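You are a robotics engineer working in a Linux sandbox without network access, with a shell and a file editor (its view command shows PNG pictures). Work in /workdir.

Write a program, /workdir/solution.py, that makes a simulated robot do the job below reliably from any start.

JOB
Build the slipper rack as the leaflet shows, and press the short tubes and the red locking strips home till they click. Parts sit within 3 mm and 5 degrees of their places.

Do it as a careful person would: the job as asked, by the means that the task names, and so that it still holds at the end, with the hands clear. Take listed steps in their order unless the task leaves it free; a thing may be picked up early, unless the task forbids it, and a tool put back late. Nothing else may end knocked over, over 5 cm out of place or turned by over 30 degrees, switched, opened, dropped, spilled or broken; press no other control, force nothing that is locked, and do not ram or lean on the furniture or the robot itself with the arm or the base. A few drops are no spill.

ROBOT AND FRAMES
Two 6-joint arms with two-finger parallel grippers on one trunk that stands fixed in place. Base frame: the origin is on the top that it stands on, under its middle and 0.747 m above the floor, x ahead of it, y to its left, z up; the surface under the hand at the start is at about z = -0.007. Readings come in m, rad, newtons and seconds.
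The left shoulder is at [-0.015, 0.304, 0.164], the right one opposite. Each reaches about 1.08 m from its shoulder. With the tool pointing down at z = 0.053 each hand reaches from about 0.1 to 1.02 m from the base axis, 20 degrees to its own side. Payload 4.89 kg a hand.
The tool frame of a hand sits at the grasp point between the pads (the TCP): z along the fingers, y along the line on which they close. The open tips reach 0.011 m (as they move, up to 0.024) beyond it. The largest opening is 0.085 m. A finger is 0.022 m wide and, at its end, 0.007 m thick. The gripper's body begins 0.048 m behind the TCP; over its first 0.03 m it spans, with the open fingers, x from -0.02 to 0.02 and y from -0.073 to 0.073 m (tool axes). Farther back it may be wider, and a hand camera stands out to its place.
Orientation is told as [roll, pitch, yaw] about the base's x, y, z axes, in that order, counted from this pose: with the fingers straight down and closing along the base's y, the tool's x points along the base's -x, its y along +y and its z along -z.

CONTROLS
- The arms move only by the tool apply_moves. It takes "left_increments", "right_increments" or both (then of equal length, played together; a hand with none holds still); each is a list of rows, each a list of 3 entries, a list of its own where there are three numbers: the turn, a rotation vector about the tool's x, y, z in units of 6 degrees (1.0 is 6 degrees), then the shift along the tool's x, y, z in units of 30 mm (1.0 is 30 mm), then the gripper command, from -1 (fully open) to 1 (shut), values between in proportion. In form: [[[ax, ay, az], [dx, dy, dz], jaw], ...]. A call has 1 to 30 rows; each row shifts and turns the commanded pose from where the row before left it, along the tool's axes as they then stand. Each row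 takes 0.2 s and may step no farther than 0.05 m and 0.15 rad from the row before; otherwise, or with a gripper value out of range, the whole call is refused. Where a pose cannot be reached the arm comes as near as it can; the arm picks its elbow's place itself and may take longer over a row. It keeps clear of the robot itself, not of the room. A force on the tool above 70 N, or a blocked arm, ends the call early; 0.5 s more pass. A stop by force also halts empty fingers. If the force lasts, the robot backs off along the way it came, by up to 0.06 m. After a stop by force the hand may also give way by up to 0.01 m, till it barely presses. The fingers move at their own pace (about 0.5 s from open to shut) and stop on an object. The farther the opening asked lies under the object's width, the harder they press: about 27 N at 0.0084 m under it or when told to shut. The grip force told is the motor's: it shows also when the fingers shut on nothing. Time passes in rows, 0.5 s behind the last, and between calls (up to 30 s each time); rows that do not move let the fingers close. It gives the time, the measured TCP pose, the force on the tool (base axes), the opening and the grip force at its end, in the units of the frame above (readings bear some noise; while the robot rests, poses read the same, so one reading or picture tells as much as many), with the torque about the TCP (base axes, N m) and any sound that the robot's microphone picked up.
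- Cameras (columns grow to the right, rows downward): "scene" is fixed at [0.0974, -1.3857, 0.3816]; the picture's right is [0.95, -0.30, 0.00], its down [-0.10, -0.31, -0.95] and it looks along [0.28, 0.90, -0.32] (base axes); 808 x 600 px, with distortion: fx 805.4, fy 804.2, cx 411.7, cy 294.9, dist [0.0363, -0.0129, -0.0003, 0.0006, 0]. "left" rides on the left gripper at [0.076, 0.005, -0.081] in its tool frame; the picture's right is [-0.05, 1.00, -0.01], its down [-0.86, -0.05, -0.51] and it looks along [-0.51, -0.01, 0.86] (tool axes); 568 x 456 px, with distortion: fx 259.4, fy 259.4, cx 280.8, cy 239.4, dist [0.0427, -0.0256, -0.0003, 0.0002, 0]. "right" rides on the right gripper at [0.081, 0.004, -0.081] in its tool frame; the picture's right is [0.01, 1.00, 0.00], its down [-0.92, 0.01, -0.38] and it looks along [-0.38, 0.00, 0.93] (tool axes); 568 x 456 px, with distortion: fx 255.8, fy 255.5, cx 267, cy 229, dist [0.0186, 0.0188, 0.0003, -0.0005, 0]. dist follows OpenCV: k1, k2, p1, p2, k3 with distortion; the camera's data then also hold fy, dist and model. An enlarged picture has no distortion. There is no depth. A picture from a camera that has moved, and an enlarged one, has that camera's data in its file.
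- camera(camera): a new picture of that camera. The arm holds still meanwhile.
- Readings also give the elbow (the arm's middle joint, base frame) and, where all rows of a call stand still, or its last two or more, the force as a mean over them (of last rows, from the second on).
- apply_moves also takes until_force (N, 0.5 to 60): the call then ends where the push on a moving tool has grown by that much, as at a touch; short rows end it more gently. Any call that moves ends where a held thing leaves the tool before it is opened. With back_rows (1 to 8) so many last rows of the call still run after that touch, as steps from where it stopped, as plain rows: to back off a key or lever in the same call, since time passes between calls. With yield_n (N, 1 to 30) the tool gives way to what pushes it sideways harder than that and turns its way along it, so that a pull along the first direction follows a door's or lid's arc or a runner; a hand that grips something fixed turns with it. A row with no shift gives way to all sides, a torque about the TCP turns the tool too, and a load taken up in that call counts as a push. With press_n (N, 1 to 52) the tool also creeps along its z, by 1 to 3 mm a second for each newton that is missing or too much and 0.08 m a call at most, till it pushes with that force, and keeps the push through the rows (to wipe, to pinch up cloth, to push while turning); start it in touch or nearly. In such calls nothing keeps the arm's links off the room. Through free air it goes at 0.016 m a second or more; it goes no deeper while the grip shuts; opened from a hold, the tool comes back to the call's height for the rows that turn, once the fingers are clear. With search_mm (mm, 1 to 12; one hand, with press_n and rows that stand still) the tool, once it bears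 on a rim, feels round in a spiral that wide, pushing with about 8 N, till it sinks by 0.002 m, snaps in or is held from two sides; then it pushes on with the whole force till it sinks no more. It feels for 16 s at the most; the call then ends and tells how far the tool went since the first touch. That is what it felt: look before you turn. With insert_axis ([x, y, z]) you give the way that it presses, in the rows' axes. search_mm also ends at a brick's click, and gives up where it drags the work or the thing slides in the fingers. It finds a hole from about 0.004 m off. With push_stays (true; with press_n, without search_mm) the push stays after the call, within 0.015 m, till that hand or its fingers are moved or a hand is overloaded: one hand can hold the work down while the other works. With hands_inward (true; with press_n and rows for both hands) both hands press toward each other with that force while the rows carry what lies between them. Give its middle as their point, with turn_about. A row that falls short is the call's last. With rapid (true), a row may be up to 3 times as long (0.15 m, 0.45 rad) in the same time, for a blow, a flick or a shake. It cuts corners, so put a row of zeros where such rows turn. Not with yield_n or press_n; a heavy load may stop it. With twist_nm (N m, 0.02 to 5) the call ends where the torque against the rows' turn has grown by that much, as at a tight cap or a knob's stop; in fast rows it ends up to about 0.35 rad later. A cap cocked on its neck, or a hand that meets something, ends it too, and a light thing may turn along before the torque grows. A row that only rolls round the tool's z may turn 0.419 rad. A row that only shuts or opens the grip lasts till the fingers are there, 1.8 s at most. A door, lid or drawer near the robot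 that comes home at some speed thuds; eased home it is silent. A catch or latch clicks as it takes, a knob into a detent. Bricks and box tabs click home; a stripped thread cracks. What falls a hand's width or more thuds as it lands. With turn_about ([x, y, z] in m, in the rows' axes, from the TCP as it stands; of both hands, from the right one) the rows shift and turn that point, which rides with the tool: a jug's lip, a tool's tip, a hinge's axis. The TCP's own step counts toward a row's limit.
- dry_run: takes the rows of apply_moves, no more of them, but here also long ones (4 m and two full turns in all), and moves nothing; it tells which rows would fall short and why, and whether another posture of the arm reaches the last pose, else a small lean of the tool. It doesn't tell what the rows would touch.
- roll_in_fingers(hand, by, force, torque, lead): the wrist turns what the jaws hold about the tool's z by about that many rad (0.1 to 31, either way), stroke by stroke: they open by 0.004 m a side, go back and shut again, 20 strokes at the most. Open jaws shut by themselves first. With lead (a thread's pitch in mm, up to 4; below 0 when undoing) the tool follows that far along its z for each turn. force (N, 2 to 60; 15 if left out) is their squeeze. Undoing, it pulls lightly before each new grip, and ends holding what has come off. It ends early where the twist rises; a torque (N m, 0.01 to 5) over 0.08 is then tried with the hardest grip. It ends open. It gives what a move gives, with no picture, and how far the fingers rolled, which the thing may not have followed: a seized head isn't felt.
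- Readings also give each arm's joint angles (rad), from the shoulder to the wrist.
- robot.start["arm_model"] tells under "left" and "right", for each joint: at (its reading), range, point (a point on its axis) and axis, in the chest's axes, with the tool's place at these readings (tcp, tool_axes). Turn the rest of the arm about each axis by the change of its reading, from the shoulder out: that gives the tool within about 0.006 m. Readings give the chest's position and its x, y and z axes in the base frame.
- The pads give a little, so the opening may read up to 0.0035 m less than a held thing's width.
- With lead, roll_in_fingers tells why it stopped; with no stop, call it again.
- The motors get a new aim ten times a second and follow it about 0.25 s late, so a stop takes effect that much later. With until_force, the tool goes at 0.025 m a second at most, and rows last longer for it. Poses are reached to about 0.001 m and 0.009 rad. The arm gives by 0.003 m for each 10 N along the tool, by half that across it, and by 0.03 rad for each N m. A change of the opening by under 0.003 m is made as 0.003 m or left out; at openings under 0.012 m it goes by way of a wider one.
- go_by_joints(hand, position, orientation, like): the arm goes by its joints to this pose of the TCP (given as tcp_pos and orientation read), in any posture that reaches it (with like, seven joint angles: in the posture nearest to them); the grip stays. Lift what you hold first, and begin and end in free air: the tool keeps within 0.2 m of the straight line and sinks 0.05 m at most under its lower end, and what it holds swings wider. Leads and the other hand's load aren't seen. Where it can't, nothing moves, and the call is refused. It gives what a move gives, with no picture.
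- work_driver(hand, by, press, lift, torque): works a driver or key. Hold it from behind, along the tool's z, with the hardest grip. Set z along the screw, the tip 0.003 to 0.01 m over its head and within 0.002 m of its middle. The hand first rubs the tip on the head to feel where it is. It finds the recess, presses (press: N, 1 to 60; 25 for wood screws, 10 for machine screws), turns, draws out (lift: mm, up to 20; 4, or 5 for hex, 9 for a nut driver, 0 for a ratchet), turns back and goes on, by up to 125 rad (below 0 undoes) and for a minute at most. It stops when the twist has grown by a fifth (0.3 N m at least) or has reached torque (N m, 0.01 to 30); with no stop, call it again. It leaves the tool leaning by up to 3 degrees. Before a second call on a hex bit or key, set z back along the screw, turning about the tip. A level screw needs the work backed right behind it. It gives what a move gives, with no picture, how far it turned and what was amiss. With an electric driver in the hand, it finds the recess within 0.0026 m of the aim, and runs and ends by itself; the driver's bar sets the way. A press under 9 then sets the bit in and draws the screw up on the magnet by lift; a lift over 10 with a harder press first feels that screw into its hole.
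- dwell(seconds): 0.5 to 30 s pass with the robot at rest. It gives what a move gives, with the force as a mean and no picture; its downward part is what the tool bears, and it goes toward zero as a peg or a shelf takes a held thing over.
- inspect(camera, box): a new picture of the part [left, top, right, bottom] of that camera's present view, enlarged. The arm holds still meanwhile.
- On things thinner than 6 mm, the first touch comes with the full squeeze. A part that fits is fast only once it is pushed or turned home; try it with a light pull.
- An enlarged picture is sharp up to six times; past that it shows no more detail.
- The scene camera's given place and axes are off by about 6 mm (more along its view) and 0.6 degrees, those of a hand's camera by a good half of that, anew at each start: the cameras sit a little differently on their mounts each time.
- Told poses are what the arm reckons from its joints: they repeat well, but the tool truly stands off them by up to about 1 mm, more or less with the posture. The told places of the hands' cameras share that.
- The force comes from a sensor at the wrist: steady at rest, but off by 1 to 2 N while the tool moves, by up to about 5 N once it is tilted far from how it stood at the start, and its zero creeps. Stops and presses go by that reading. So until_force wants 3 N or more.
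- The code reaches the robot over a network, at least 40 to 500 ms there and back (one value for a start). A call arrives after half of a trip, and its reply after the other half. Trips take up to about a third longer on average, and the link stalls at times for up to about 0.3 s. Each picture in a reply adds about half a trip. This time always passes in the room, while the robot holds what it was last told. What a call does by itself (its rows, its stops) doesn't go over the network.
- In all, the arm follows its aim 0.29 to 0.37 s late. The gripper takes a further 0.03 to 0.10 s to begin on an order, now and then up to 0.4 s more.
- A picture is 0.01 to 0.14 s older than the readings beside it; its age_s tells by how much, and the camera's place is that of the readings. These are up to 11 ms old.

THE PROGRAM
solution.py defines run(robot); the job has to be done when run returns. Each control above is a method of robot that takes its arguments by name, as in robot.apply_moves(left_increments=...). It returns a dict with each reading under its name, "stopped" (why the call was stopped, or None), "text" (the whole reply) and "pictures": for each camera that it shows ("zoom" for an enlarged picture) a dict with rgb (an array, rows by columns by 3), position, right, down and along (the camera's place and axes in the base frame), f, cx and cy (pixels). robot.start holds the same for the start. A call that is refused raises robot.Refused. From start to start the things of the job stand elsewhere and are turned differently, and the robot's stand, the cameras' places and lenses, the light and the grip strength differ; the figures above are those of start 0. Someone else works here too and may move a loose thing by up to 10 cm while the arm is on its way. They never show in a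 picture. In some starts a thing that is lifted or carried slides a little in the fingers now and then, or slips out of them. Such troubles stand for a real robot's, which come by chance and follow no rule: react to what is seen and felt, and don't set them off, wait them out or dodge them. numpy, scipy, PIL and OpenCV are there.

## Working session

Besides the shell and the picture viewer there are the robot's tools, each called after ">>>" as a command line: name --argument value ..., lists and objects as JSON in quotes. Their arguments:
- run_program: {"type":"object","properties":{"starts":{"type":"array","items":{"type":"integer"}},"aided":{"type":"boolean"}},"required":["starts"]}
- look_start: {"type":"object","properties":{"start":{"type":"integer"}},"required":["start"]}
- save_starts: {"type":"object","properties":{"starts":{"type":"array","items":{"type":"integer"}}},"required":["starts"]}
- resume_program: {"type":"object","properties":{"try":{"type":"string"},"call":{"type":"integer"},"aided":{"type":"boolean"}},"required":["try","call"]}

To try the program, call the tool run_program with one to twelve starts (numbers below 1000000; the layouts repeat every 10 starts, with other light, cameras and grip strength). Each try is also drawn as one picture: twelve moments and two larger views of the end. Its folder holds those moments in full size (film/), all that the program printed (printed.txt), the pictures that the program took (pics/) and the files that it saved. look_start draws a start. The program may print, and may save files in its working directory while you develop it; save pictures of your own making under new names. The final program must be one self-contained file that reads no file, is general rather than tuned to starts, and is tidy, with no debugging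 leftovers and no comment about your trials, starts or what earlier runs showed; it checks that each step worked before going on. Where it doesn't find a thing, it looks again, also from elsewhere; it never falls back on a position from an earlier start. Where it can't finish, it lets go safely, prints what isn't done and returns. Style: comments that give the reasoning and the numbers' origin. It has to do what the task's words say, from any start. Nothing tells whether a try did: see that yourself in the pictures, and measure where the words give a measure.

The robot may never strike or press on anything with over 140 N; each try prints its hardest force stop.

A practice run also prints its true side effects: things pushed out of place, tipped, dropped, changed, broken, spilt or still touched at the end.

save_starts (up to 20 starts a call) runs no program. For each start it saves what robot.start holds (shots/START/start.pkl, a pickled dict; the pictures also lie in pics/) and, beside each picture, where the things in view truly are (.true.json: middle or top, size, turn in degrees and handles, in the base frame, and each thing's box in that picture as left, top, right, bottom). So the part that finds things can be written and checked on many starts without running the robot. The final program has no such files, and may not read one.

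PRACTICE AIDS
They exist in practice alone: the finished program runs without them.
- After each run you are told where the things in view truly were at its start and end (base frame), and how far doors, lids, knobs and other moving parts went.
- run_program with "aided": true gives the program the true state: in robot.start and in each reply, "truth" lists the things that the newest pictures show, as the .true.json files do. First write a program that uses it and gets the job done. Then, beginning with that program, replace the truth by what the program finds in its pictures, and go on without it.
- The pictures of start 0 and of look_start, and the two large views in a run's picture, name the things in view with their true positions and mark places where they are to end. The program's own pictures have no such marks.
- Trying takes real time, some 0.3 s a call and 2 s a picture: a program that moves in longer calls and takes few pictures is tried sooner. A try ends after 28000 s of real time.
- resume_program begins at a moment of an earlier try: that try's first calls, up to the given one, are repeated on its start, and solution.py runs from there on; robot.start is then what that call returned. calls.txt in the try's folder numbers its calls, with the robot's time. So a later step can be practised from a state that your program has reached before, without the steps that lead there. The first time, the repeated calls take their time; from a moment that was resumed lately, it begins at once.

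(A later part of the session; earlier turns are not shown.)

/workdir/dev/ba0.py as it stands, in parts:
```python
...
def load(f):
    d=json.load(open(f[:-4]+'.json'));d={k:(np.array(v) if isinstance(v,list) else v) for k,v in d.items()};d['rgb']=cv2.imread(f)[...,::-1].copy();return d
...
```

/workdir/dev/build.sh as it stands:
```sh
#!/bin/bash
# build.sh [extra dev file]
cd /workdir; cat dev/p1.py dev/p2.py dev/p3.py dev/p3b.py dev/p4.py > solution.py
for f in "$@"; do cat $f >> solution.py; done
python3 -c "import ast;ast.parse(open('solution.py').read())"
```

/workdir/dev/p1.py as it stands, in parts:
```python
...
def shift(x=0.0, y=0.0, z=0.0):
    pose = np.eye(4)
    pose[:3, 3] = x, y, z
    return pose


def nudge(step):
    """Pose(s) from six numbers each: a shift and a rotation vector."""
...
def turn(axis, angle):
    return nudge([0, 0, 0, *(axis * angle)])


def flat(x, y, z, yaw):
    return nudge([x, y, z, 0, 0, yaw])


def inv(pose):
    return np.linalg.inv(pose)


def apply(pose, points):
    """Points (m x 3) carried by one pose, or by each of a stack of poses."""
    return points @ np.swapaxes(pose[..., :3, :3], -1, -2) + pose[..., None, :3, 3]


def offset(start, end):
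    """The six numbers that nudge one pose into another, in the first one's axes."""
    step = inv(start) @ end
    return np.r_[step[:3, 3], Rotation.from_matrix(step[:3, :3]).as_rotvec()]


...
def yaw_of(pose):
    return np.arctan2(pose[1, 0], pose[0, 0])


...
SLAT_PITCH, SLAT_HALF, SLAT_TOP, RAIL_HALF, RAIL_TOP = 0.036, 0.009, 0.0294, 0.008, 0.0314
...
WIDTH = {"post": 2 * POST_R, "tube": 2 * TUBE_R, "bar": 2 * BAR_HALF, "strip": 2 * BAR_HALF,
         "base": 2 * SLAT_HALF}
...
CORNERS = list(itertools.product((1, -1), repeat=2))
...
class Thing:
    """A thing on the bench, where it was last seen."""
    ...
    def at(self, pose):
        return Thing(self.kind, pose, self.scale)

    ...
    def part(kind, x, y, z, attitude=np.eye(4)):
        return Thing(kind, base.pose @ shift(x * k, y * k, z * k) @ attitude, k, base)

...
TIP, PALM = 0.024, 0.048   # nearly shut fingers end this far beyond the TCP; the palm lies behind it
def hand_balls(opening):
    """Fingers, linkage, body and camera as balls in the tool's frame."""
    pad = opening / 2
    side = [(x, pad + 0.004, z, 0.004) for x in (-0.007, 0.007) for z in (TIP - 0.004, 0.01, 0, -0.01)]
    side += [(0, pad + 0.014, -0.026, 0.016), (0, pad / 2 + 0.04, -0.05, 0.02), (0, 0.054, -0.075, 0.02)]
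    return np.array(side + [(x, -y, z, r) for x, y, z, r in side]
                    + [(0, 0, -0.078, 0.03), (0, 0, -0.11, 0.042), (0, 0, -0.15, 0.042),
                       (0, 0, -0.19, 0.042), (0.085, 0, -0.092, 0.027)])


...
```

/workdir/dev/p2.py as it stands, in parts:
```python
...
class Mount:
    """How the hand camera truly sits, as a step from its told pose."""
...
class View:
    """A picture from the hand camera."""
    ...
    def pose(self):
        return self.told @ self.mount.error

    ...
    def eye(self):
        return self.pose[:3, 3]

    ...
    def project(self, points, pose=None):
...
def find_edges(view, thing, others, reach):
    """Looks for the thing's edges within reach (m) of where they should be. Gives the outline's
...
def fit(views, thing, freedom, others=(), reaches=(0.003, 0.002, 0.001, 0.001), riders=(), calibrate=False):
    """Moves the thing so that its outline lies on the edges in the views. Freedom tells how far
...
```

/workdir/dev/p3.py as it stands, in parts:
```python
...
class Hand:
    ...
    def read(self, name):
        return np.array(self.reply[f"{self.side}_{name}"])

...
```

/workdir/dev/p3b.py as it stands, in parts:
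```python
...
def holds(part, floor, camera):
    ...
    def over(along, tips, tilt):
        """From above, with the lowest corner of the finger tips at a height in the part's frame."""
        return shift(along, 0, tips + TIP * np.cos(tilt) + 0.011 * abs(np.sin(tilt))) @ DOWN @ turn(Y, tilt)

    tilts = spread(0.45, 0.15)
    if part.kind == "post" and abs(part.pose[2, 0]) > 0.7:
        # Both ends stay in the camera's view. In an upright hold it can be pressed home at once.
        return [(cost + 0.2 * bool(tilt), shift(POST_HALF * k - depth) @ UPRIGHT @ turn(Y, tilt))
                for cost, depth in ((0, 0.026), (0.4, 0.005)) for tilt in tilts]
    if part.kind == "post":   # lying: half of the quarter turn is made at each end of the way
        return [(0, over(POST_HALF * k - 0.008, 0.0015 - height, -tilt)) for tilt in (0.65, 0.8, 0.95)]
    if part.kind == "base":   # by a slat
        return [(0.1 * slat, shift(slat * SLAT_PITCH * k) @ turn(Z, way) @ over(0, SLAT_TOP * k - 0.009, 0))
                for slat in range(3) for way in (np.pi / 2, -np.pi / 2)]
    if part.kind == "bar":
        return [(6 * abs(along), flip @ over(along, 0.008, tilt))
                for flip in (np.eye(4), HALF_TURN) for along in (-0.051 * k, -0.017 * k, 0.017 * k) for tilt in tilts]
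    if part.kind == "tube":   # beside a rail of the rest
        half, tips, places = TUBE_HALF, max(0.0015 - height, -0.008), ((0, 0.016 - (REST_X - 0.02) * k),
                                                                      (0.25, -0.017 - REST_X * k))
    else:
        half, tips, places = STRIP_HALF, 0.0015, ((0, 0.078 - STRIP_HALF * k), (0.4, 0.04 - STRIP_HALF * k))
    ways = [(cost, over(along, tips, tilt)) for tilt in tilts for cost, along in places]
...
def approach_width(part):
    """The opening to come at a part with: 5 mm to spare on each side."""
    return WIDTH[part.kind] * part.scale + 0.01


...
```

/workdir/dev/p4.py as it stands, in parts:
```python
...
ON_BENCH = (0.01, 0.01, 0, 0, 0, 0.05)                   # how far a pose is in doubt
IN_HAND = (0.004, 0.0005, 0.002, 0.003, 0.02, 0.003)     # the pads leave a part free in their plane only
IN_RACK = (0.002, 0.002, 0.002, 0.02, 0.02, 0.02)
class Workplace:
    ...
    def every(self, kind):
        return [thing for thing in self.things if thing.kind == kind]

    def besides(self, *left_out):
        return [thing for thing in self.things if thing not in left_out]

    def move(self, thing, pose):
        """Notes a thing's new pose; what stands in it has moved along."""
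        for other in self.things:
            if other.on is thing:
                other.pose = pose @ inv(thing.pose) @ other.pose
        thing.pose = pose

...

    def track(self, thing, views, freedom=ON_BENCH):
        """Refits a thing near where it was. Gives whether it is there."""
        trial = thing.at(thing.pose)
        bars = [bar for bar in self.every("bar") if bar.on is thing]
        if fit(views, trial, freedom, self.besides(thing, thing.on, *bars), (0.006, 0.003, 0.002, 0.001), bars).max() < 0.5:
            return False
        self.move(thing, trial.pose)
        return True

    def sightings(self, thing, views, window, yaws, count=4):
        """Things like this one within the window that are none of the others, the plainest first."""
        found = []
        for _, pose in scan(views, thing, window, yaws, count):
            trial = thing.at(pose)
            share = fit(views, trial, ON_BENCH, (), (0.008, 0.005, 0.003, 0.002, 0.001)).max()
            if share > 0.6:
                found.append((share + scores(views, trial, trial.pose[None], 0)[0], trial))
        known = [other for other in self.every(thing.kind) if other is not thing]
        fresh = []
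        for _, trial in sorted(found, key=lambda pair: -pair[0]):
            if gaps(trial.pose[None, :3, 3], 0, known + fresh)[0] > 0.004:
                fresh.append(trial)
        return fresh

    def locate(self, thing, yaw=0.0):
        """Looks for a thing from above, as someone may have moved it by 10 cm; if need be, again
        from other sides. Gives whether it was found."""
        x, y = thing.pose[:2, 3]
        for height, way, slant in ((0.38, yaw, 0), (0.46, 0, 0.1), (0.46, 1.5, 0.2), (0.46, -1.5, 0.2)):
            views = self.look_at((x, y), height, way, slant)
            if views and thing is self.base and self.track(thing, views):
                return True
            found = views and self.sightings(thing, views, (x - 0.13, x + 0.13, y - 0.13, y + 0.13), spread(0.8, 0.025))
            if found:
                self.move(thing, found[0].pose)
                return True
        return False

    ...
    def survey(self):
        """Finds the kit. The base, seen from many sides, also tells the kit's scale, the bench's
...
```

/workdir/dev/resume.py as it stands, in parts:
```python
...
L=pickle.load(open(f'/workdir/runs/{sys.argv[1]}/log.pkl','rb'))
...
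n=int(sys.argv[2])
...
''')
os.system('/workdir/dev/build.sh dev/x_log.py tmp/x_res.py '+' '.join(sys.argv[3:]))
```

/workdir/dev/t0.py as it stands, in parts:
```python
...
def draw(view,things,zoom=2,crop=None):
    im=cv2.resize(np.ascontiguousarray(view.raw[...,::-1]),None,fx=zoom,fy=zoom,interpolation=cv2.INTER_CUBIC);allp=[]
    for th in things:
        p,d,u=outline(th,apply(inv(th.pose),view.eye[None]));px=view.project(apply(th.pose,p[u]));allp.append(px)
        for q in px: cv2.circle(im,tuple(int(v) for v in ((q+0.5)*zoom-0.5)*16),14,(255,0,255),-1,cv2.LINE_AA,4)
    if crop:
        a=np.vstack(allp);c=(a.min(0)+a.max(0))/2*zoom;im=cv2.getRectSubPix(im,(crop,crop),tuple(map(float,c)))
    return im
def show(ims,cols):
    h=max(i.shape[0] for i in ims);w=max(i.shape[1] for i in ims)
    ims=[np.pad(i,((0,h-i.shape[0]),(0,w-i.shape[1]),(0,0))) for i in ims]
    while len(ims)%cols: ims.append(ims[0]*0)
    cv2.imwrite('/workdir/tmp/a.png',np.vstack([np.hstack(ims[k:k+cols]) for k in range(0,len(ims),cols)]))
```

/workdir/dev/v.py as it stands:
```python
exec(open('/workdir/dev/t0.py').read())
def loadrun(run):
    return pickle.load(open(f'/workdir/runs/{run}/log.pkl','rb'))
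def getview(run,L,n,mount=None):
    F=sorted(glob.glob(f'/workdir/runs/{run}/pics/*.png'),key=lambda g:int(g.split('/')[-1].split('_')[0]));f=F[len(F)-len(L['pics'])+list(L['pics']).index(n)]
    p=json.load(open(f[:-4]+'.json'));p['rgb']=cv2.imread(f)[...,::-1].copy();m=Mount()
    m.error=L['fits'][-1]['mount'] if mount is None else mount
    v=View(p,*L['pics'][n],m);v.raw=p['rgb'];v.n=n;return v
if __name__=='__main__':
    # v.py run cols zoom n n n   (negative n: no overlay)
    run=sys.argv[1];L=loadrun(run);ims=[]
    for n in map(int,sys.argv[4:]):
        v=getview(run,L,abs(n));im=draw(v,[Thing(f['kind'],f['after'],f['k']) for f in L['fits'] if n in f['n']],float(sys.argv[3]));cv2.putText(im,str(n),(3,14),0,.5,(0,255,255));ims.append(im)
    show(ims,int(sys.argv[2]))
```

```bash
cd /workdir; for r in 1 2; do tail -n +5 runs/011_start$r/log.txt | cut -c1-170; echo; done; python3 dev/v.py 011_start2 3 0.8 $(grep gauge runs/011_start2/log.txt | awk '{print $1}')
```

```text
 27 > make_room 
 27 > push_leaflet 
 31   mv [517.3 -292.9 47.6] F [-0.7 -0.5  0.5] T [ 0.07 -0.11  0.  ] w [85.1]  
 32   mv [545.3 -293.3 48.9] F [-2.7 -0.1  3.7] T [ 0.03 -0.07  0.01] w [85.1]  
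 35   hold [0.0 0.0 44.3] stance [[-0.09, 0.3, 0.11, -0.0, 1.57, -1.57], [-0.07, 0.34, 0.11, -0.0, 1.57, -1.62]]
 38   fit track base [0.95] [-0.1 0.4 0.0 -0.0 0.0 0.5] TRUE-ERR [0.3 0.1 -0.4] 
 39   mv [367.6 -313.0 36.5] F [-0.7 -0.4  4.7] T [ 0.06 -0.03 -0.02] w [27.6]  
 41   mv [412.6 -308.9 35.5] F [-0.4 -0.9 -0.2] T [ 0.04 -0.1   0.02] w [18.1]  
 44   fit track base [0.15] [1.3 3.0 -0.0 0.0 -0.0 -2.7] TRUE-ERR [1.9 3.2 -69.9] 
 44   FAILED track base 
 47   fit track base [0.15] [-0.3 2.3 0.0 0.0 0.0 -26.8] TRUE-ERR [3.3 -13.5 -0.9] 
 47   FAILED track base 
 47   locate base  True [-3.7 15.3 -0.1 0.2 -0.5 -102.5] TRUE-ERR [0.1 -0.4 -0.9]
 49   hold [0.0 0.0 44.3] stance [[-0.03, 0.35, 0.11, -0.0, 1.57, -1.47], [-0.07, 0.34, 0.11, -0.0, 1.57, -1.62]]
 52   fit track base [0.85] [0.2 0.7 0.0 0.0 -0.0 1.6] TRUE-ERR [0.3 0.2 -0.9] 
 53   mv [409.7 -291.9 36.2] F [ 0.1 -0.2  7.1] T [ 0.1   0.03 -0.01] w [27.2]  
 55   mv [412.6 -308.0 35.1] F [0.3 0.6 0.6] T [ 0.26 -0.22 -0.03] w [18.1]  
 58   fit track base [0.21] [-1.4 1.7 0.0 0.0 -0.0 2.4] TRUE-ERR [-1.9 3.0 -70.3] 
 58   FAILED track base 
 61   fit track base [0.19] [3.8 0.7 0.0 0.0 0.0 -15.3] TRUE-ERR [-2.7 -23.2 -1.3] 
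 61   FAILED track base 
 61   locate base  True [6.7 23.5 -0.2 -0.2 0.4 43.2] TRUE-ERR [0.7 -0.4 -1.3]
 63   hold [0.0 0.0 44.3] stance [[-0.0, 0.36, 0.11, -0.0, 1.56, -1.59], [-0.07, 0.34, 0.11, -0.0, 1.57, -1.62]]
 66   fit track base [0.82] [0.0 0.7 0.0 0.0 -0.0 0.9] TRUE-ERR [0.7 0.3 -1.3] 
 67   mv [420.3 -284.6 36.2] F [ 0.2 -0.2  4.9] T [ 0.07  0.09 -0.02] w [27.2]  
 69   mv [412.5 -309.2 35.0] F [0.5 0.1 0.2] T [ 0.05 -0.06  0.05] w [18.1]  
 72   fit track base [0.17] [-1.0 3.5 -0.0 0.0 -0.0 9.6] TRUE-ERR [-0.5 2.6 -71.3] 
 72   FAILED track base 
 75   fit track base [0.17] [1.4 0.3 0.0 -0.0 0.0 -11.9] TRUE-ERR [-4.1 -20.7 -1.4] 
 75   FAILED track base 
 75   locate base  True [5.4 19.9 -0.2 -0.0 0.8 72.3] TRUE-ERR [0.2 -1.1 -1.4]

 27 > make_room 
 27 > push_leaflet 
 31   mv [418.5 -545.3 49.6] F [ 0.3 -0.3 -0.1] T [0.05 0.04 0.02] w [85.3]  
 32   mv [466.3 -548.3 49.6] F [-1.9 -0.3  2.5] T [ 0.04 -0.08  0.  ] w [85.3]  
 35   hold [72.1 0.0 44.5] stance [[-0.5, 0.24, 0.12, 0.0, 1.57, -2.05], [-0.47, 0.34, 0.12, -0.0, 1.57, -1.95]]
 38   fit track base [0.88] [0.1 0.6 0.0 -0.0 0.0 0.1] TRUE-ERR [-0.3 0.1 0.1] 
 39   mv [339.7 -419.1 36.5] F [ 0.2 -0.6 -0.4] T [0.09 0.02 0.03] w [27.7]  
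 41   mv [424.9 -455.8 36.7] F [-0.5  0.3 -0.3] T [-0.08 -0.25  0.01] w [18.0]  
 44   fit track base [0.71] [-0.5 -0.6 0.0 0.0 -0.0 0.6] TRUE-ERR [0.7 -1.1 -1.2] 
 44 > build_in post [95.2 138.3 84.2]
 46   hold [44.1 0.0 0.0] stance [[-1.65, 0.2, 0.19, 0.0, 1.57, -1.62], [-0.09, 0.39, 0.2, 0.01, 1.57, 2.76]]
 49   fit track holder [0.98] [0.5 0.3 -0.0 0.0 0.0 -1.6] TRUE-ERR [0.0 -1.0 0.1] 
 50   mv [179.0 -634.0 111.7] F [ 0.1 -0.5  0. ] T [0.08 0.01 0.03] w [25.2]  
 52 > set_in [95.2 138.3 84.2]
 56   fit gauge post [0.9] [0.8 -0.6 0.5 -0.0 1.3 0.2] TRUE-ERR [0.3 -0.7 -0.4] tilt 1 prior [0.0 -1.5 -1.2] tilt 1
 56   fit track base [0.81] [-1.8 -2.6 0.0 -0.0 0.0 -2.7] TRUE-ERR [-1.4 -3.5 -1.2] 
 57   mv [458.5 -323.8 146.6] F [ 0.4 -1.   0. ] T [ 0.14 -0.01  0.01] w [15.8]  stopped in row 10 (right hand): the force on the tool change
 61   fit gauge post [0.91] [0.8 -0.1 -0.2 -0.0 3.7 -0.4] TRUE-ERR [0.3 -0.2 1.0] prior [0.4 -0.2 0.2]
 61   fit track base [0.79] [0.1 0.1 0.0 -0.0 0.0 1.9] TRUE-ERR [-1.3 -3.4 -1.2] 
 62   mv [458.8 -323.6 146.5] F [ 0.8 -1.   0.3] T [0.13 0.   0.01] w [15.8]  stopped in row 10 (right hand): the force on the tool change
 66   fit gauge post [0.93] [-0.0 -0.0 -0.1 0.0 -3.3 -0.5] TRUE-ERR [-0.2 0.1 0.6] prior [-0.1 0.1 0.6]
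 66   fit track base [0.73] [-0.0 3.7 0.0 -0.0 0.0 -7.2] TRUE-ERR [-0.9 0.3 -1.2] 
 69   fit gauge post [0.91] [0.2 -0.0 0.1 0.0 -1.3 -0.2] TRUE-ERR [0.5 0.4 1.4] prior [0.4 0.3 1.3]
 69   fit track base [0.81] [-0.0 -3.7 0.0 -0.0 0.0 6.7] TRUE-ERR [-1.3 -3.5 -1.2] 
 70   mv [458.3 -324.0 146.7] F [ 0.3 -1.5  0.6] T [0.22 0.04 0.01] w [15.8]  stopped in row 10 (right hand): the force on the tool change
 74   fit gauge post [0.93] [-0.2 -0.0 -0.1 -0.0 1.6 -0.1] TRUE-ERR [-0.1 -0.1 0.7] prior [-0.0 -0.1 0.9]
 74   fit track base [0.79] [-0.1 0.2 0.0 -0.0 0.0 0.0] TRUE-ERR [-1.4 -3.2 -1.2] 
 75   mv [458.1 -323.6 146.7] F [ 0.2 -0.8  0.6] T [0.12 0.02 0.02] w [15.8]  stopped in row 9 (right hand): the force on the tool changed
 79   fit gauge post [0.89] [-0.1 -0.0 -0.1 0.0 -2.4 -0.1] TRUE-ERR [0.3 0.5 0.8] prior [0.4 0.5 0.9]
 79   fit track base [0.75] [0.2 0.1 0.0 -0.0 0.0 -0.0] TRUE-ERR [-1.2 -3.2 -1.2] 
 80   mv [458.7 -324.3 146.7] F [ 1.  -0.4  1.2] T [0.06 0.09 0.03] w [15.8]  stopped in row 8 (right hand): the force on the tool changed
 81   FAILED set_in [95.2 138.3 84.2]
```

View /workdir/tmp/a.png

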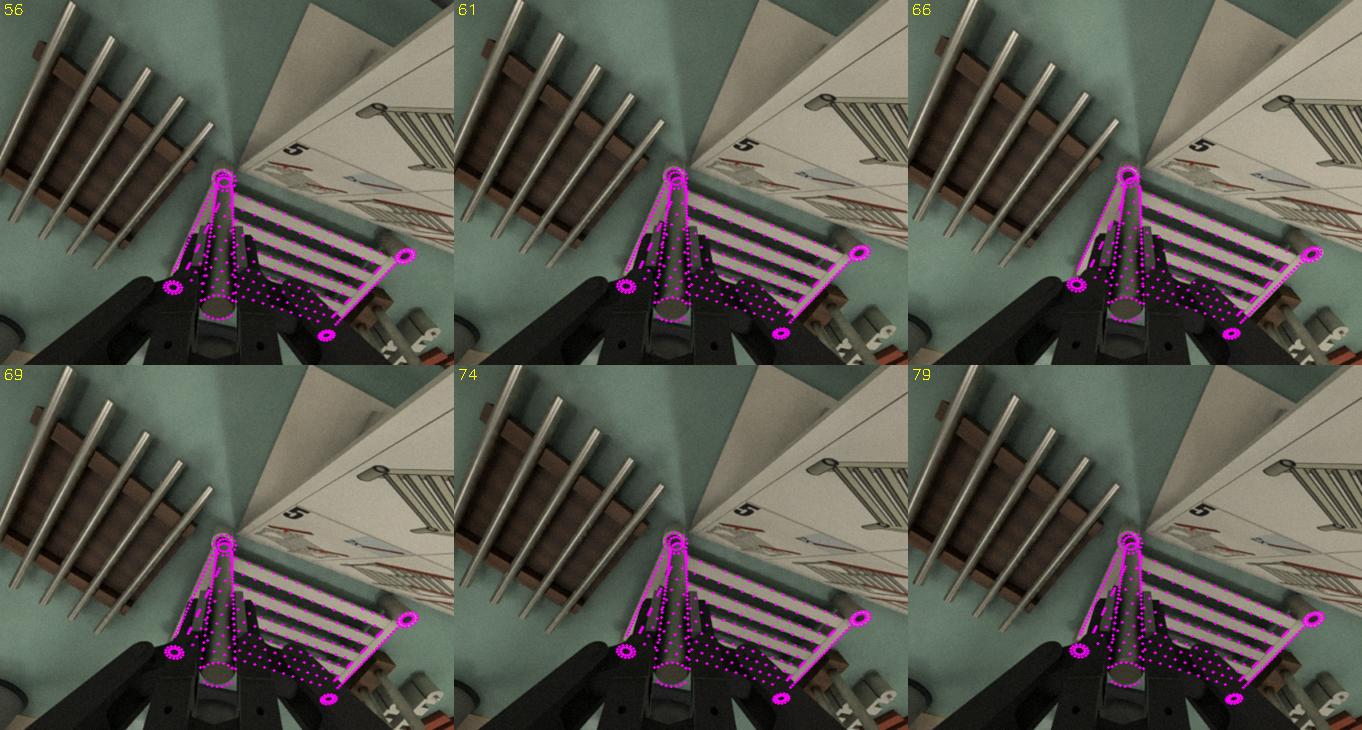

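```bash
cd /workdir
cat > dev/t5.py <<'E'
exec(open('/workdir/dev/v.py').read().split("if __name__")[0])
run='011_start2';L=loadrun(run);v=getview(run,L,56);f=[f for f in L['fits'] if f['n']==[56] and f['kind']=='base'][0]
b=Thing('base',shift(-.0005,.001,.0013)@f['before'],f['k'])
print(fit([v],b,(.01,.01,0,0,0,.05),[Thing(k,p,f['k']) for k,p in f['others']],(.002,.001,.001)),b.pose[:3,3])
ims=[draw(v,[b],4)[800:1500,750:2200]]
# side view for the heights of rails and slats
vs=survey(10);P,k,E=pickle.load(open('tmp/cal10.pkl','rb'));m=Mount();m.error=E
for nm in ('012_zoom','031_zoom'):
    f='runs/005_start10/pics/'+nm;p=json.load(open(f+'.json'));p['rgb']=cv2.imread(f+'.png')[...,::-1].copy();v=View(p,np.eye(4),.08,m);im=cv2.imread(f+'.png')
    for a,b_ in CORNERS:
      for z in range(0,33,4):
        for pt in ((a*.054,b_*.130),(a*.084,b_*.130),(a*.081,b_*.115),(a*.063,b_*.115)):
            q=v.project(apply(P,np.array([[*pt,z/1000]])*k))[0].astype(int);cv2.circle(im,tuple(map(int,q)),2,(0,0,255) if z%16 else (255,0,0),-1)
    ims.append(im)
show([ims[0],np.hstack(ims[1:])],1)
E
python3 dev/t5.py
```

```text
[0.7786] [ 0.3518 -0.4478 -0.007 ]
```

View /workdir/tmp/a.png

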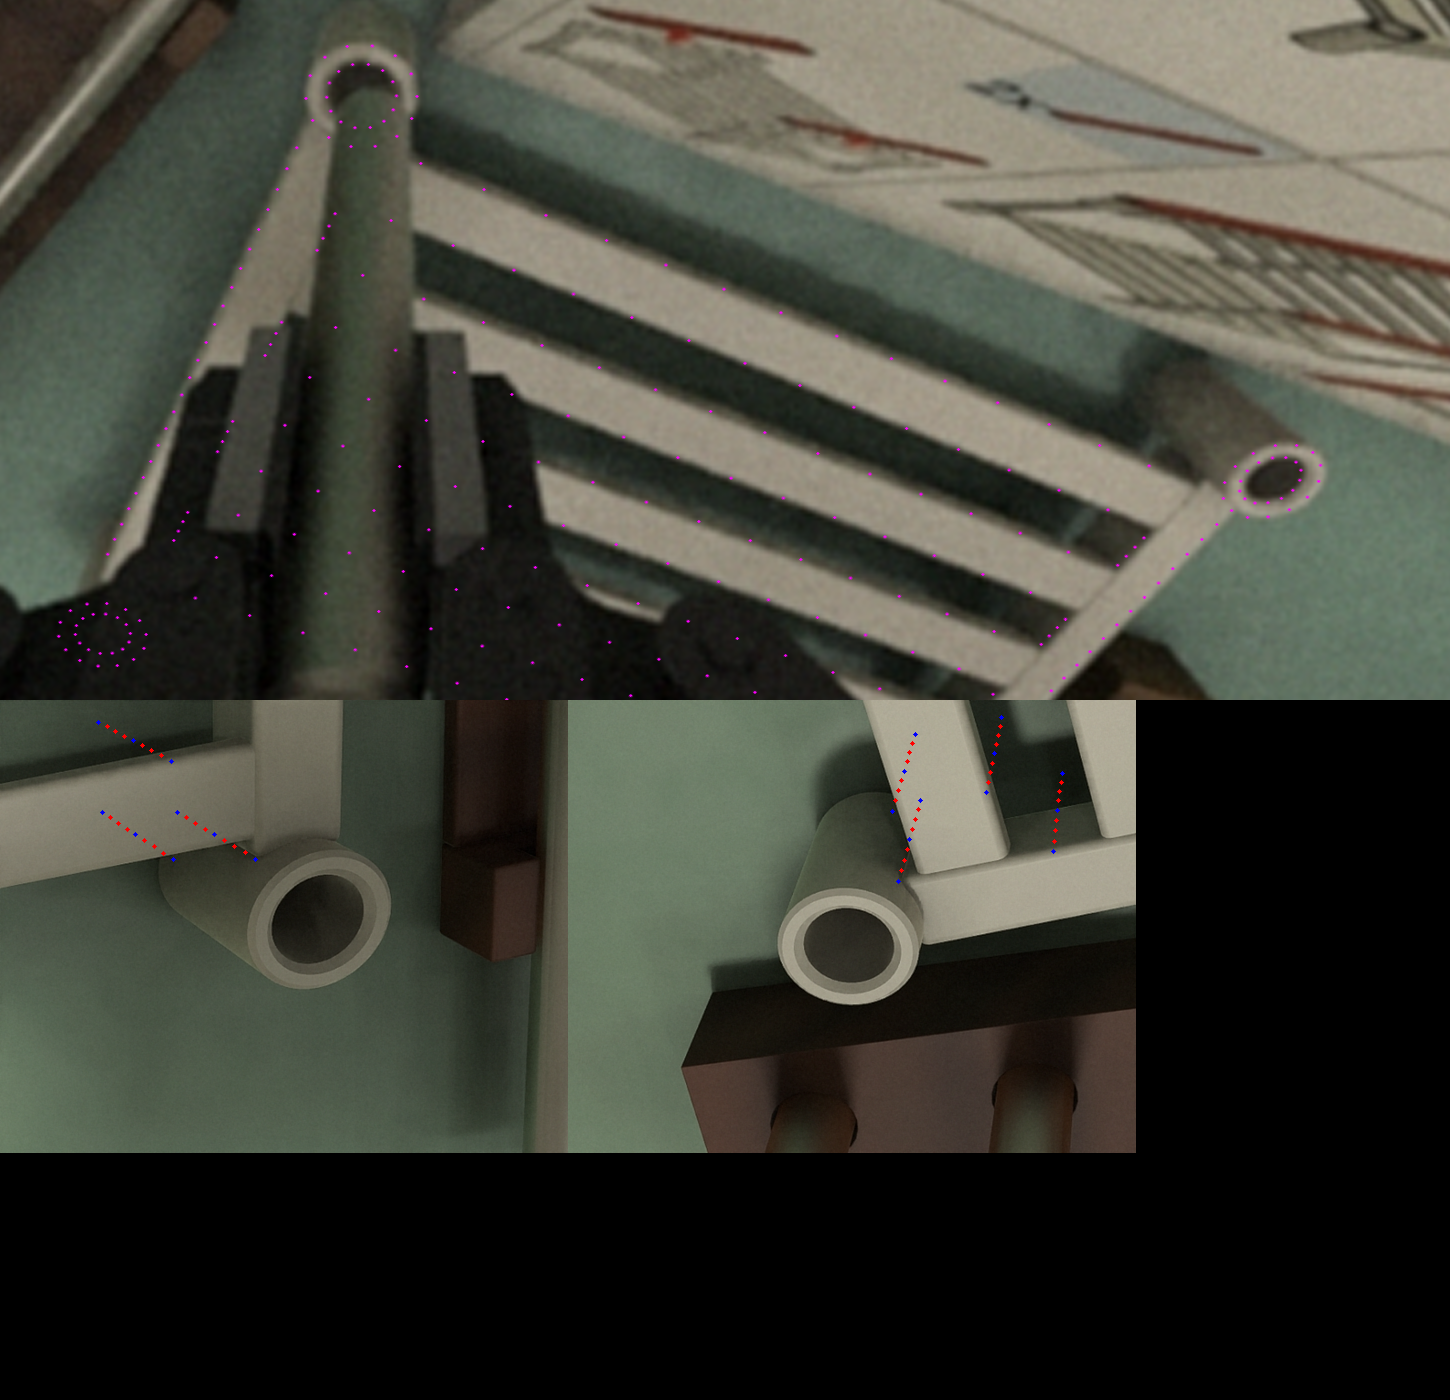

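```bash
cd /workdir; cat > dev/t5.py <<'E'
exec(open('/workdir/dev/v.py').read().split("if __name__")[0])
from scipy.optimize import least_squares
for run in ('011_start2','010_start4'):
    L=loadrun(run);F=[f for f in L['fits'] if f['kind']=='base'];k=F[1]['k'];m=Mount();m.error=e0=F[1]['mount'];z0=F[1]['after'][2,3]
    groups=[]
    for f in F[1:16]:
        P=f['after'].copy();P=flat(*P[:2,3],z0,yaw_of(P));b=Thing('base',P,k);oth=[Thing(kk,p,k) for kk,p in f['others']]
        vs=[getview(run,L,n) for n in f['n']]
        for v in vs: v.mount=m
        groups.append((b,vs,oth))
    v0=groups[0][1][0];f0,c0,l0=v0.focal.copy(),v0.centre.copy(),v0.lens.copy()
    M=[[(lambda w,*r:(apply(inv(b.pose),w),*r))(*find_edges(v,b,o,0.004)) for v in vs] for b,vs,o in groups]
    def res(x,free,split=False):
        y=np.zeros(15);y[free]=x[:len(free)];x=x[len(free):].reshape(-1,3);m.error=e0@nudge(y[:6]);r=[]
        for (b,vs,o),MM,d in zip(groups,M,x):
            P=nudge([0,0,0,y[13],y[14],0])@b.pose@flat(d[0],d[1],y[6],d[2])
            for v,(p,px,nr,pl) in zip(vs,MM):
                v.focal=f0*(1+y[8]);v.centre=c0+y[9:11]*256;v.lens=l0+[y[11],y[12],0,0,0]
                r.append((((v.project(apply(P,p*(1+y[7])))-px)*nr).sum(1))[pl>0.5])
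        return r if split else np.concatenate(r)
    print(run,f0,l0,offset(np.eye(4),e0)*1000)
    for name,free in (('none',[]),('mount',list(range(8))),('+f',list(range(9))),('+c',list(range(11))),('+k',list(range(13))),('tilt',list(range(8))+[13,14])):
        s=least_squares(res,np.zeros(len(free)+3*len(groups)),args=(free,),loss='cauchy',f_scale=0.5,x_scale=1e-3)
        print('%5s'%name,'cost %.0f'%s.cost,(s.x[:len(free)]*1000).round(1),'\n      ',np.array([np.sqrt(np.mean(np.minimum(r**2,4))) for r in res(s.x,free,True)]).round(2))
E
python3 dev/t5.py
```

```text
011_start2 [252.3 251.4] [ 0.011  -0.0065  0.0014  0.0007  0.    ] [-2.235  -1.71   -5.0637  2.014   0.4729  3.1453]
 none cost 151 [] 
       [0.39 0.23 0.22 0.32 0.23 0.31 0.33 0.67 0.65 0.64 0.67 0.61 0.6  0.72 0.66]
mount cost 124 [ 0.9  0.6  0.6  1.7 -2.  -0.7  0.1 -0.5] 
       [0.46 0.23 0.25 0.34 0.22 0.3  0.35 0.63 0.58 0.38 0.33 0.36 0.3  0.36 0.36]
   +f cost 123 [ 0.7  0.8  1.2  2.1 -1.6 -0.5  0.1 -0.4 -1.9] 
       [0.43 0.23 0.24 0.34 0.22 0.3  0.35 0.68 0.63 0.38 0.32 0.36 0.29 0.36 0.36]
   +c cost 120 [ 0.9 -0.4  0.5  3.3 -1.2 -0.4  0.1  0.2 -0.3  0.9 -4.3] 
       [0.42 0.24 0.23 0.32 0.22 0.31 0.36 0.64 0.59 0.38 0.32 0.36 0.3  0.35 0.36]
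   +k cost 118 [ 0.8 -0.3  0.4  2.9 -1.2 -0.2  0.   0.4 -1.4  0.6 -3.7  4.2 -2.2] 
       [0.43 0.23 0.23 0.32 0.22 0.32 0.34 0.62 0.56 0.38 0.33 0.36 0.3  0.36 0.36]
 tilt cost 110 [ 0.7  0.5  0.6  1.5 -1.7 -0.6 -0.9 -1.  -3.7  2.3] 
       [0.43 0.22 0.22 0.31 0.23 0.3  0.34 0.52 0.53 0.39 0.33 0.37 0.31 0.36 0.38]
010_start4 [276.9 277.4] [ 0.0297 -0.0079  0.0016 -0.      0.    ] [-0.7915 -1.6597 -2.4784  6.5534 -3.1293 -0.2644]
 none cost 171 [] 
       [0.26 0.22 0.21 0.28 0.23 0.31 0.29 0.22 0.64 0.23 0.62 0.83 0.48 0.48 0.54 0.45 0.38 0.4  0.31 0.45 0.45]
mount cost 170 [-0.2  0.3  0.2  0.6  0.3  0.1  0.  -0.4] 
       [0.27 0.23 0.21 0.28 0.23 0.31 0.29 0.22 0.62 0.23 0.61 0.82 0.46 0.48 0.53 0.44 0.38 0.41 0.31 0.45 0.46]
   +f cost 169 [-0.2  0.4  0.6  0.8  0.4  0.2  0.1 -0.2 -1.6] 
       [0.27 0.22 0.21 0.28 0.23 0.31 0.29 0.22 0.58 0.23 0.61 0.82 0.46 0.47 0.53 0.44 0.38 0.41 0.31 0.46 0.47]
   +c cost 168 [-1.   0.4  0.5  0.8  0.1  0.1  0.  -0.2 -1.2 -2.5  0.1] 
       [0.26 0.22 0.21 0.28 0.23 0.31 0.29 0.22 0.57 0.23 0.61 0.81 0.45 0.47 0.52 0.43 0.38 0.41 0.31 0.46 0.46]
   +k cost 167 [-0.9  0.3  0.7  0.6 -0.2 -0.1  0.1 -0.3 -1.6 -2.8  0.1  0.3 -1.7] 
       [0.26 0.22 0.21 0.28 0.23 0.31 0.29 0.22 0.52 0.23 0.61 0.81 0.45 0.48 0.52 0.44 0.38 0.41 0.31 0.46 0.47]
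 tilt cost 168 [-0.   0.2  0.2  0.5 -0.   0.   0.8 -0.3  0.7  1.6] 
       [0.27 0.22 0.21 0.27 0.23 0.31 0.29 0.23 0.58 0.23 0.62 0.84 0.46 0.48 0.53 0.44 0.39 0.41 0.31 0.45 0.45]
```

```bash
cd /workdir; cat > dev/t5.py <<'E'
exec(open('/workdir/dev/v.py').read().split("if __name__")[0])
for run in ('011_start2','010_start4'):
    L=loadrun(run);F=[f for f in L['fits'] if f['kind']=='base'];k=F[1]['k'];z0=F[1]['after'][2,3]
    for f in F[3:12]:
        v=getview(run,L,f['n'][0]);oth=[Thing(kk,p,k) for kk,p in f['others']];s=''
        for d in ((0,0),(.003,-.004),(-.002,.004)):
            P=f['before'];b=Thing('base',flat(*P[:2,3]+d,z0,yaw_of(P)),k)
            q=fit([v],b,(.01,.01,.0007,.003,.003,.05),oth,(.006,.003,.002,.001))[0]
            s+=' | %.2f %s'%(q,(offset(shift(z=z0),b.pose)*1000).round(1) if not s else (b.pose[:2,3]*1000).round(1))
        print(f['n'],s)
E
python3 dev/t5.py
```

```text
[44]  | 0.95 [ 352.7 -448.4    0.5   -1.6    4.2 -102.4] | 0.96 [ 352.7 -448.4] | 0.95 [ 352.7 -448.4]
[56]  | 0.97 [ 352.  -447.9    1.3   -1.9    0.8 -103.5] | 0.97 [ 352.  -447.9] | 0.97 [ 352.  -447.9]
[61]  | 1.00 [ 352.1 -447.9    1.3   -1.8    1.7 -103. ] | 1.00 [ 352.1 -447.9] | 1.00 [ 352.1 -447.9]
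[66]  | 0.99 [ 352.  -447.9    1.    -1.9    0.6 -103.3] | 0.99 [ 352.  -447.9] | 0.99 [ 352.  -447.9]
[69]  | 0.97 [ 352.3 -447.7    1.4   -1.4    0.6 -103.4] | 0.97 [ 352.2 -447.7] | 0.97 [ 352.2 -447.7]
[74]  | 0.99 [ 352.  -447.7    1.2   -2.3    1.8 -103.1] | 0.99 [ 352.  -447.7] | 0.99 [ 352.  -447.7]
[79]  | 0.99 [ 352.2 -447.8    1.2   -1.9    1.  -102.7] | 0.99 [ 352.2 -447.8] | 0.99 [ 352.2 -447.8]
[43]  | 0.99 [ 293.  -429.9    0.5   -0.4    3.7   89.4] | 0.99 [ 293.  -429.9] | 0.78 [ 292.6 -426. ]
[53]  | 1.00 [ 373.7 -424.5   -0.2    0.4    0.7   14.4] | 1.00 [ 373.7 -424.5] | 1.00 [ 373.7 -424.5]
[71]  | 0.92 [ 373.2 -424.3    0.3    0.9    1.4   14.1] | 0.93 [ 373.2 -424.2] | 0.91 [ 373.2 -424.2]
[73]  | 0.88 [ 373.2 -423.8    0.5    0.6    0.7   13.7] | 0.87 [ 373.2 -423.8] | 0.85 [ 373.4 -422.5]
[84]  | 0.98 [ 373.4 -423.5    0.7    2.     1.6   13.7] | 0.98 [ 373.4 -423.5] | 0.98 [ 373.4 -423.5]
[102]  | 0.98 [ 373.3 -424.3    0.6    2.7    1.5   15.1] | 0.98 [ 373.3 -424.3] | 0.98 [ 373.3 -424.3]
[104]  | 0.97 [ 373.  -423.9    0.5    1.8    1.5   16.5] | 0.97 [ 373.  -423.9] | 0.97 [ 373.  -423.9]
[115]  | 0.96 [ 373.1 -423.2    0.4    1.9    1.8   14.1] | 0.96 [ 373.1 -423.2] | 0.96 [ 373.1 -423.2]
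[133]  | 1.00 [ 373.4 -423.6   -0.1   -0.2   -0.3   12.5] | 1.00 [ 373.4 -423.6] | 1.00 [ 373.4 -423.6]
```

```bash
cd /workdir && cat > dev/ed.py <<'E'
class F:
    def __init__(s,n): s.n='/workdir/dev/'+n;s.t=open(s.n).read()
    def sub(s,a,b):
        assert a in s.t,a
        s.t=s.t.replace(a,b);return s.save()
    def between(s,a,b,new):
        i=s.t.index(a);j=s.t.index(b,i) if b else len(s.t);s.t=s.t[:i]+new+s.t[j:];return s.save()
    def save(s): open(s.n,'w').write(s.t);return s
p1,p2,p3,p3b,p4,xl=map(F,('p1.py','p2.py','p3.py','p3b.py','p4.py','x_log.py'))
E
python3 - <<'E'
exec(open('/workdir/dev/ed.py').read())
p1.sub('''    side += [(0, pad + 0.014''','''    side += [(0, pad + 0.007, TIP - 0.012, 0.007), (0, pad + 0.009, -0.004, 0.009)]
    side += [(0, pad + 0.014''')
p3b.sub('''    """The opening to come at a part with: 5 mm to spare on each side."""
    return WIDTH[part.kind] * part.scale + 0.01''','''    """The opening to come at a part with. Between slats and between tubes there is little to spare."""
    return WIDTH[part.kind] * part.scale + {"base": 0.005, "tube": 0.007}.get(part.kind, 0.01)''')
p3b.between('    if part.kind == "base":','    if part.kind == "bar"','''    if part.kind == "base":   # by a slat; at an outer one the fingers can't wedge between its neighbours
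        return [(0.5 * (abs(slat) < 2), shift(slat * SLAT_PITCH * k) @ turn(Z, way) @ over(0, SLAT_TOP * k - 0.007, 0))
                for slat in range(-2, 3) for way in (np.pi / 2, -np.pi / 2)]
''')
p4.between('    def track(self','    def sightings','''    def track(self, thing, views, freedom=ON_BENCH):
        """Refits a thing near where it was. Gives whether it is there."""
        bars = [bar for bar in self.every("bar") if bar.on is thing]
        if thing is self.base:
            self.move(thing, flat(*thing.pose[:2, 3], self.floor, yaw_of(thing.pose)))
            freedom = ASKEW
        best, best_pose = 0.55, None
        for step in (shift(), shift(0.004), shift(-0.004), shift(0, 0.004), shift(0, -0.004)):
            trial = thing.at(step @ thing.pose)
            share = fit(views, trial, freedom, self.besides(thing, thing.on, *bars), (0.005, 0.003, 0.002, 0.001),
                        [bar.at(step @ bar.pose) for bar in bars]).max()
            if share > best + 0.03:
                best, best_pose = share, trial.pose
            if share > 0.9:
                break
        if best_pose is not None:
            self.move(thing, best_pose)
        return best_pose is not None

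''')
p4.sub('IN_HAND = (','''ASKEW = (0.01, 0.01, 0.0007, 0.003, 0.003, 0.05)         # also by the arm's own error in its present posture
IN_HAND = (''')
p4.sub('''            found = views and self.sightings(thing, views,''','''            found = views and self.sightings(thing, views,''')
E
dev/build.sh dev/x_log.py
```

```text
(no output)
```

>>> run_program --starts '[1,3]' --aided true

```text
start 1: the program did not end by itself; ended at 11193 s after 8384 calls; force stops 0; side effects: rack strip is still touched; picture: runs/012_start1/film.png
truly, at the start (base frame, m): slipper rack base middle [0.367, -0.314, 0.012], turned -96.0 degrees; side bar middle [0.242, -0.589, 0.012], turned -89.0 degrees; side bar middle [0.356, -0.631, 0.012], turned -74.0 degrees; long tube middle [0.323, 0.059, 0.01], turned -168.0 degrees; long tube middle [0.331, 0.018, 0.01], turned -168.0 degrees; long tube middle [0.34, -0.023, 0.01], turned -168.0 degrees; long tube middle [0.349, -0.064, 0.01], turned -168.0 degrees; long tube middle [0.358, -0.105, 0.01], turned -168.0 degrees; short tube middle [0.306, -0.511, 0.067], turned 148.0 degrees; short tube middle [0.352, -0.509, 0.067], turned 58.0 degrees; locking strip middle [0.38, -0.689, -0.002], turned -83.0 degrees; locking strip middle [0.316, -0.784, -0.002], turned -69.0 degrees; brown mailer left wall top middle [0.217, -0.926, -0.007], turned to 0.0 degrees (shut 90.0, open 0.0); brown mailer left inner wall middle [0.224, -0.892, -0.007], turned to 0.0 degrees (shut 90.0, open 0.0); brown mailer left outer wall middle [0.21, -0.96, -0.007], turned to 0.0 degrees (shut 90.0, open 0.0); brown mailer left front ear middle [0.114, -0.946, -0.007], turned to -0.0 degrees (shut 90.0, open 0.0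)
truly, at the end (base frame, m): slipper rack base middle [0.423, -0.309, 0.012], turned -91.0 degrees; side bar middle [0.426, -0.171, 0.148], turned -91.0 degrees; long tube middle [0.355, -0.306, 0.155], turned -91.0 degrees; long tube middle [0.389, -0.307, 0.155], turned -91.0 degrees; long tube middle [0.423, -0.308, 0.155], turned 89.0 degrees; long tube middle [0.457, -0.309, 0.155], turned 89.0 degrees; long tube middle [0.491, -0.309, 0.155], turned -91.0 degrees; short tube middle [0.521, -0.173, 0.076], turned -76.0 degrees; short tube middle [0.332, -0.169, 0.076], turned 40.0 degrees; short tube middle [0.325, -0.444, 0.076], turned -103.0 degrees; locking strip middle [0.426, -0.171, 0.168], turned 89.0 degrees; locking strip middle [0.316, -0.784, -0.002], turned -69.0 degrees; tube rest middle [0.34, -0.023, 0.001], turned -78.0 degrees; leaflet middle [0.629, -0.294, 0.125], turned -91.0 degrees; tube holder middle [0.283, -0.512, 0.005], turned -88.0 degrees; shine brush middle [0.311, 0.184, 0.016], turned 35.0 degrees
truly, parts that move: brown mailer left wall top turns from 90 (shut) to 0 (open) degrees: 0 at the start, 0 to 0 on the way, 0 at the end; brown mailer left inner wall turns from 90 (shut) to 0 (open) degrees: 0 at the start, 0 to 0 on the way, 0 at the end; brown mailer left outer wall turns from 90 (shut) to 0 (open) degrees: 0 at the start, 0 to 0 on the way, 0 at the end; brown mailer left front ear turns from 90 (shut) to 0 (open) degrees: -0 at the start, -0 to -0 on the way, -0 at the end; brown mailer left back ear turns from 90 (shut) to 0 (open) degrees: 0 at the start, 0 to 0 on the way, 0 at the end

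start 3: the program ran to its end; ended at 5149 s after 3308 calls; force stops 0; side effects: rack strip is still touched; picture: runs/012_start3/film.png
truly, at the start (base frame, m): slipper rack base middle [0.306, -0.391, 0.009], turned -88.0 degrees; side bar middle [0.226, -0.663, 0.009], turned -87.0 degrees; side bar middle [0.185, -0.715, 0.009], turned -92.0 degrees; long tube middle [0.339, -0.037, 0.007], turned 170.0 degrees; long tube middle [0.332, -0.076, 0.007], turned 170.0 degrees; long tube middle [0.325, -0.117, 0.007], turned 170.0 degrees; long tube middle [0.318, -0.155, 0.007], turned 170.0 degrees; long tube middle [0.311, -0.195, 0.007], turned 170.0 degrees; short tube middle [0.18, -0.585, 0.062], turned 115.0 degrees; short tube middle [0.224, -0.586, 0.062], turned -63.0 degrees; short tube middle [0.269, -0.586, 0.062], turned -133.0 degrees; short tube middle [0.313, -0.587, 0.062], turned -160.0 degrees; locking strip middle [0.196, -0.764, -0.004], turned -95.0 degrees; locking strip middle [0.139, -0.813, -0.004], turned -108.0 degrees; kitchen roll middle [0.415, -0.916, 0.105], turned -129.0 degrees; washing-up liquid middle [0.602, -0.895, 0.103], turned 87.0 degrees
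truly, at the end (base frame, m): slipper rack base middle [0.393, -0.389, 0.009], turned -90.0 degrees; side bar middle [0.392, -0.522, 0.14], turned 89.0 degrees; side bar middle [0.394, -0.256, 0.14], turned -90.0 degrees; long tube middle [0.328, -0.389, 0.147], turned -90.0 degrees; long tube middle [0.361, -0.389, 0.147], turned -90.0 degrees; long tube middle [0.393, -0.39, 0.147], turned -90.0 degrees; long tube middle [0.426, -0.389, 0.147], turned -90.0 degrees; long tube middle [0.458, -0.389, 0.147], turned -90.0 degrees; short tube middle [0.485, -0.257, 0.071], turned -176.0 degrees; short tube middle [0.483, -0.523, 0.071], turned -18.0 degrees; short tube middle [0.302, -0.256, 0.071], turned -141.0 degrees; short tube middle [0.3, -0.521, 0.071], turned -160.0 degrees; locking strip middle [0.394, -0.256, 0.16], turned 90.0 degrees; locking strip middle [0.385, -0.519, 0.192], turned -86.0 degrees; leaflet middle [0.592, -0.53, 0.123], turned -91.0 degrees; tube holder middle [0.246, -0.586, 0.003], turned -90.0 degrees
truly, parts that move: brown mailer left lid wing turns from 90 (shut) to 0 (open) degrees: 0 at the start, 0 to 0 on the way, 0 at the end; brown mailer left back ear turns from 90 (shut) to 0 (open) degrees: 0 at the start, 0 to 0 on the way, 0 at the end
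Not done: a strip didn't go in
calls 3308 real 12424s
```

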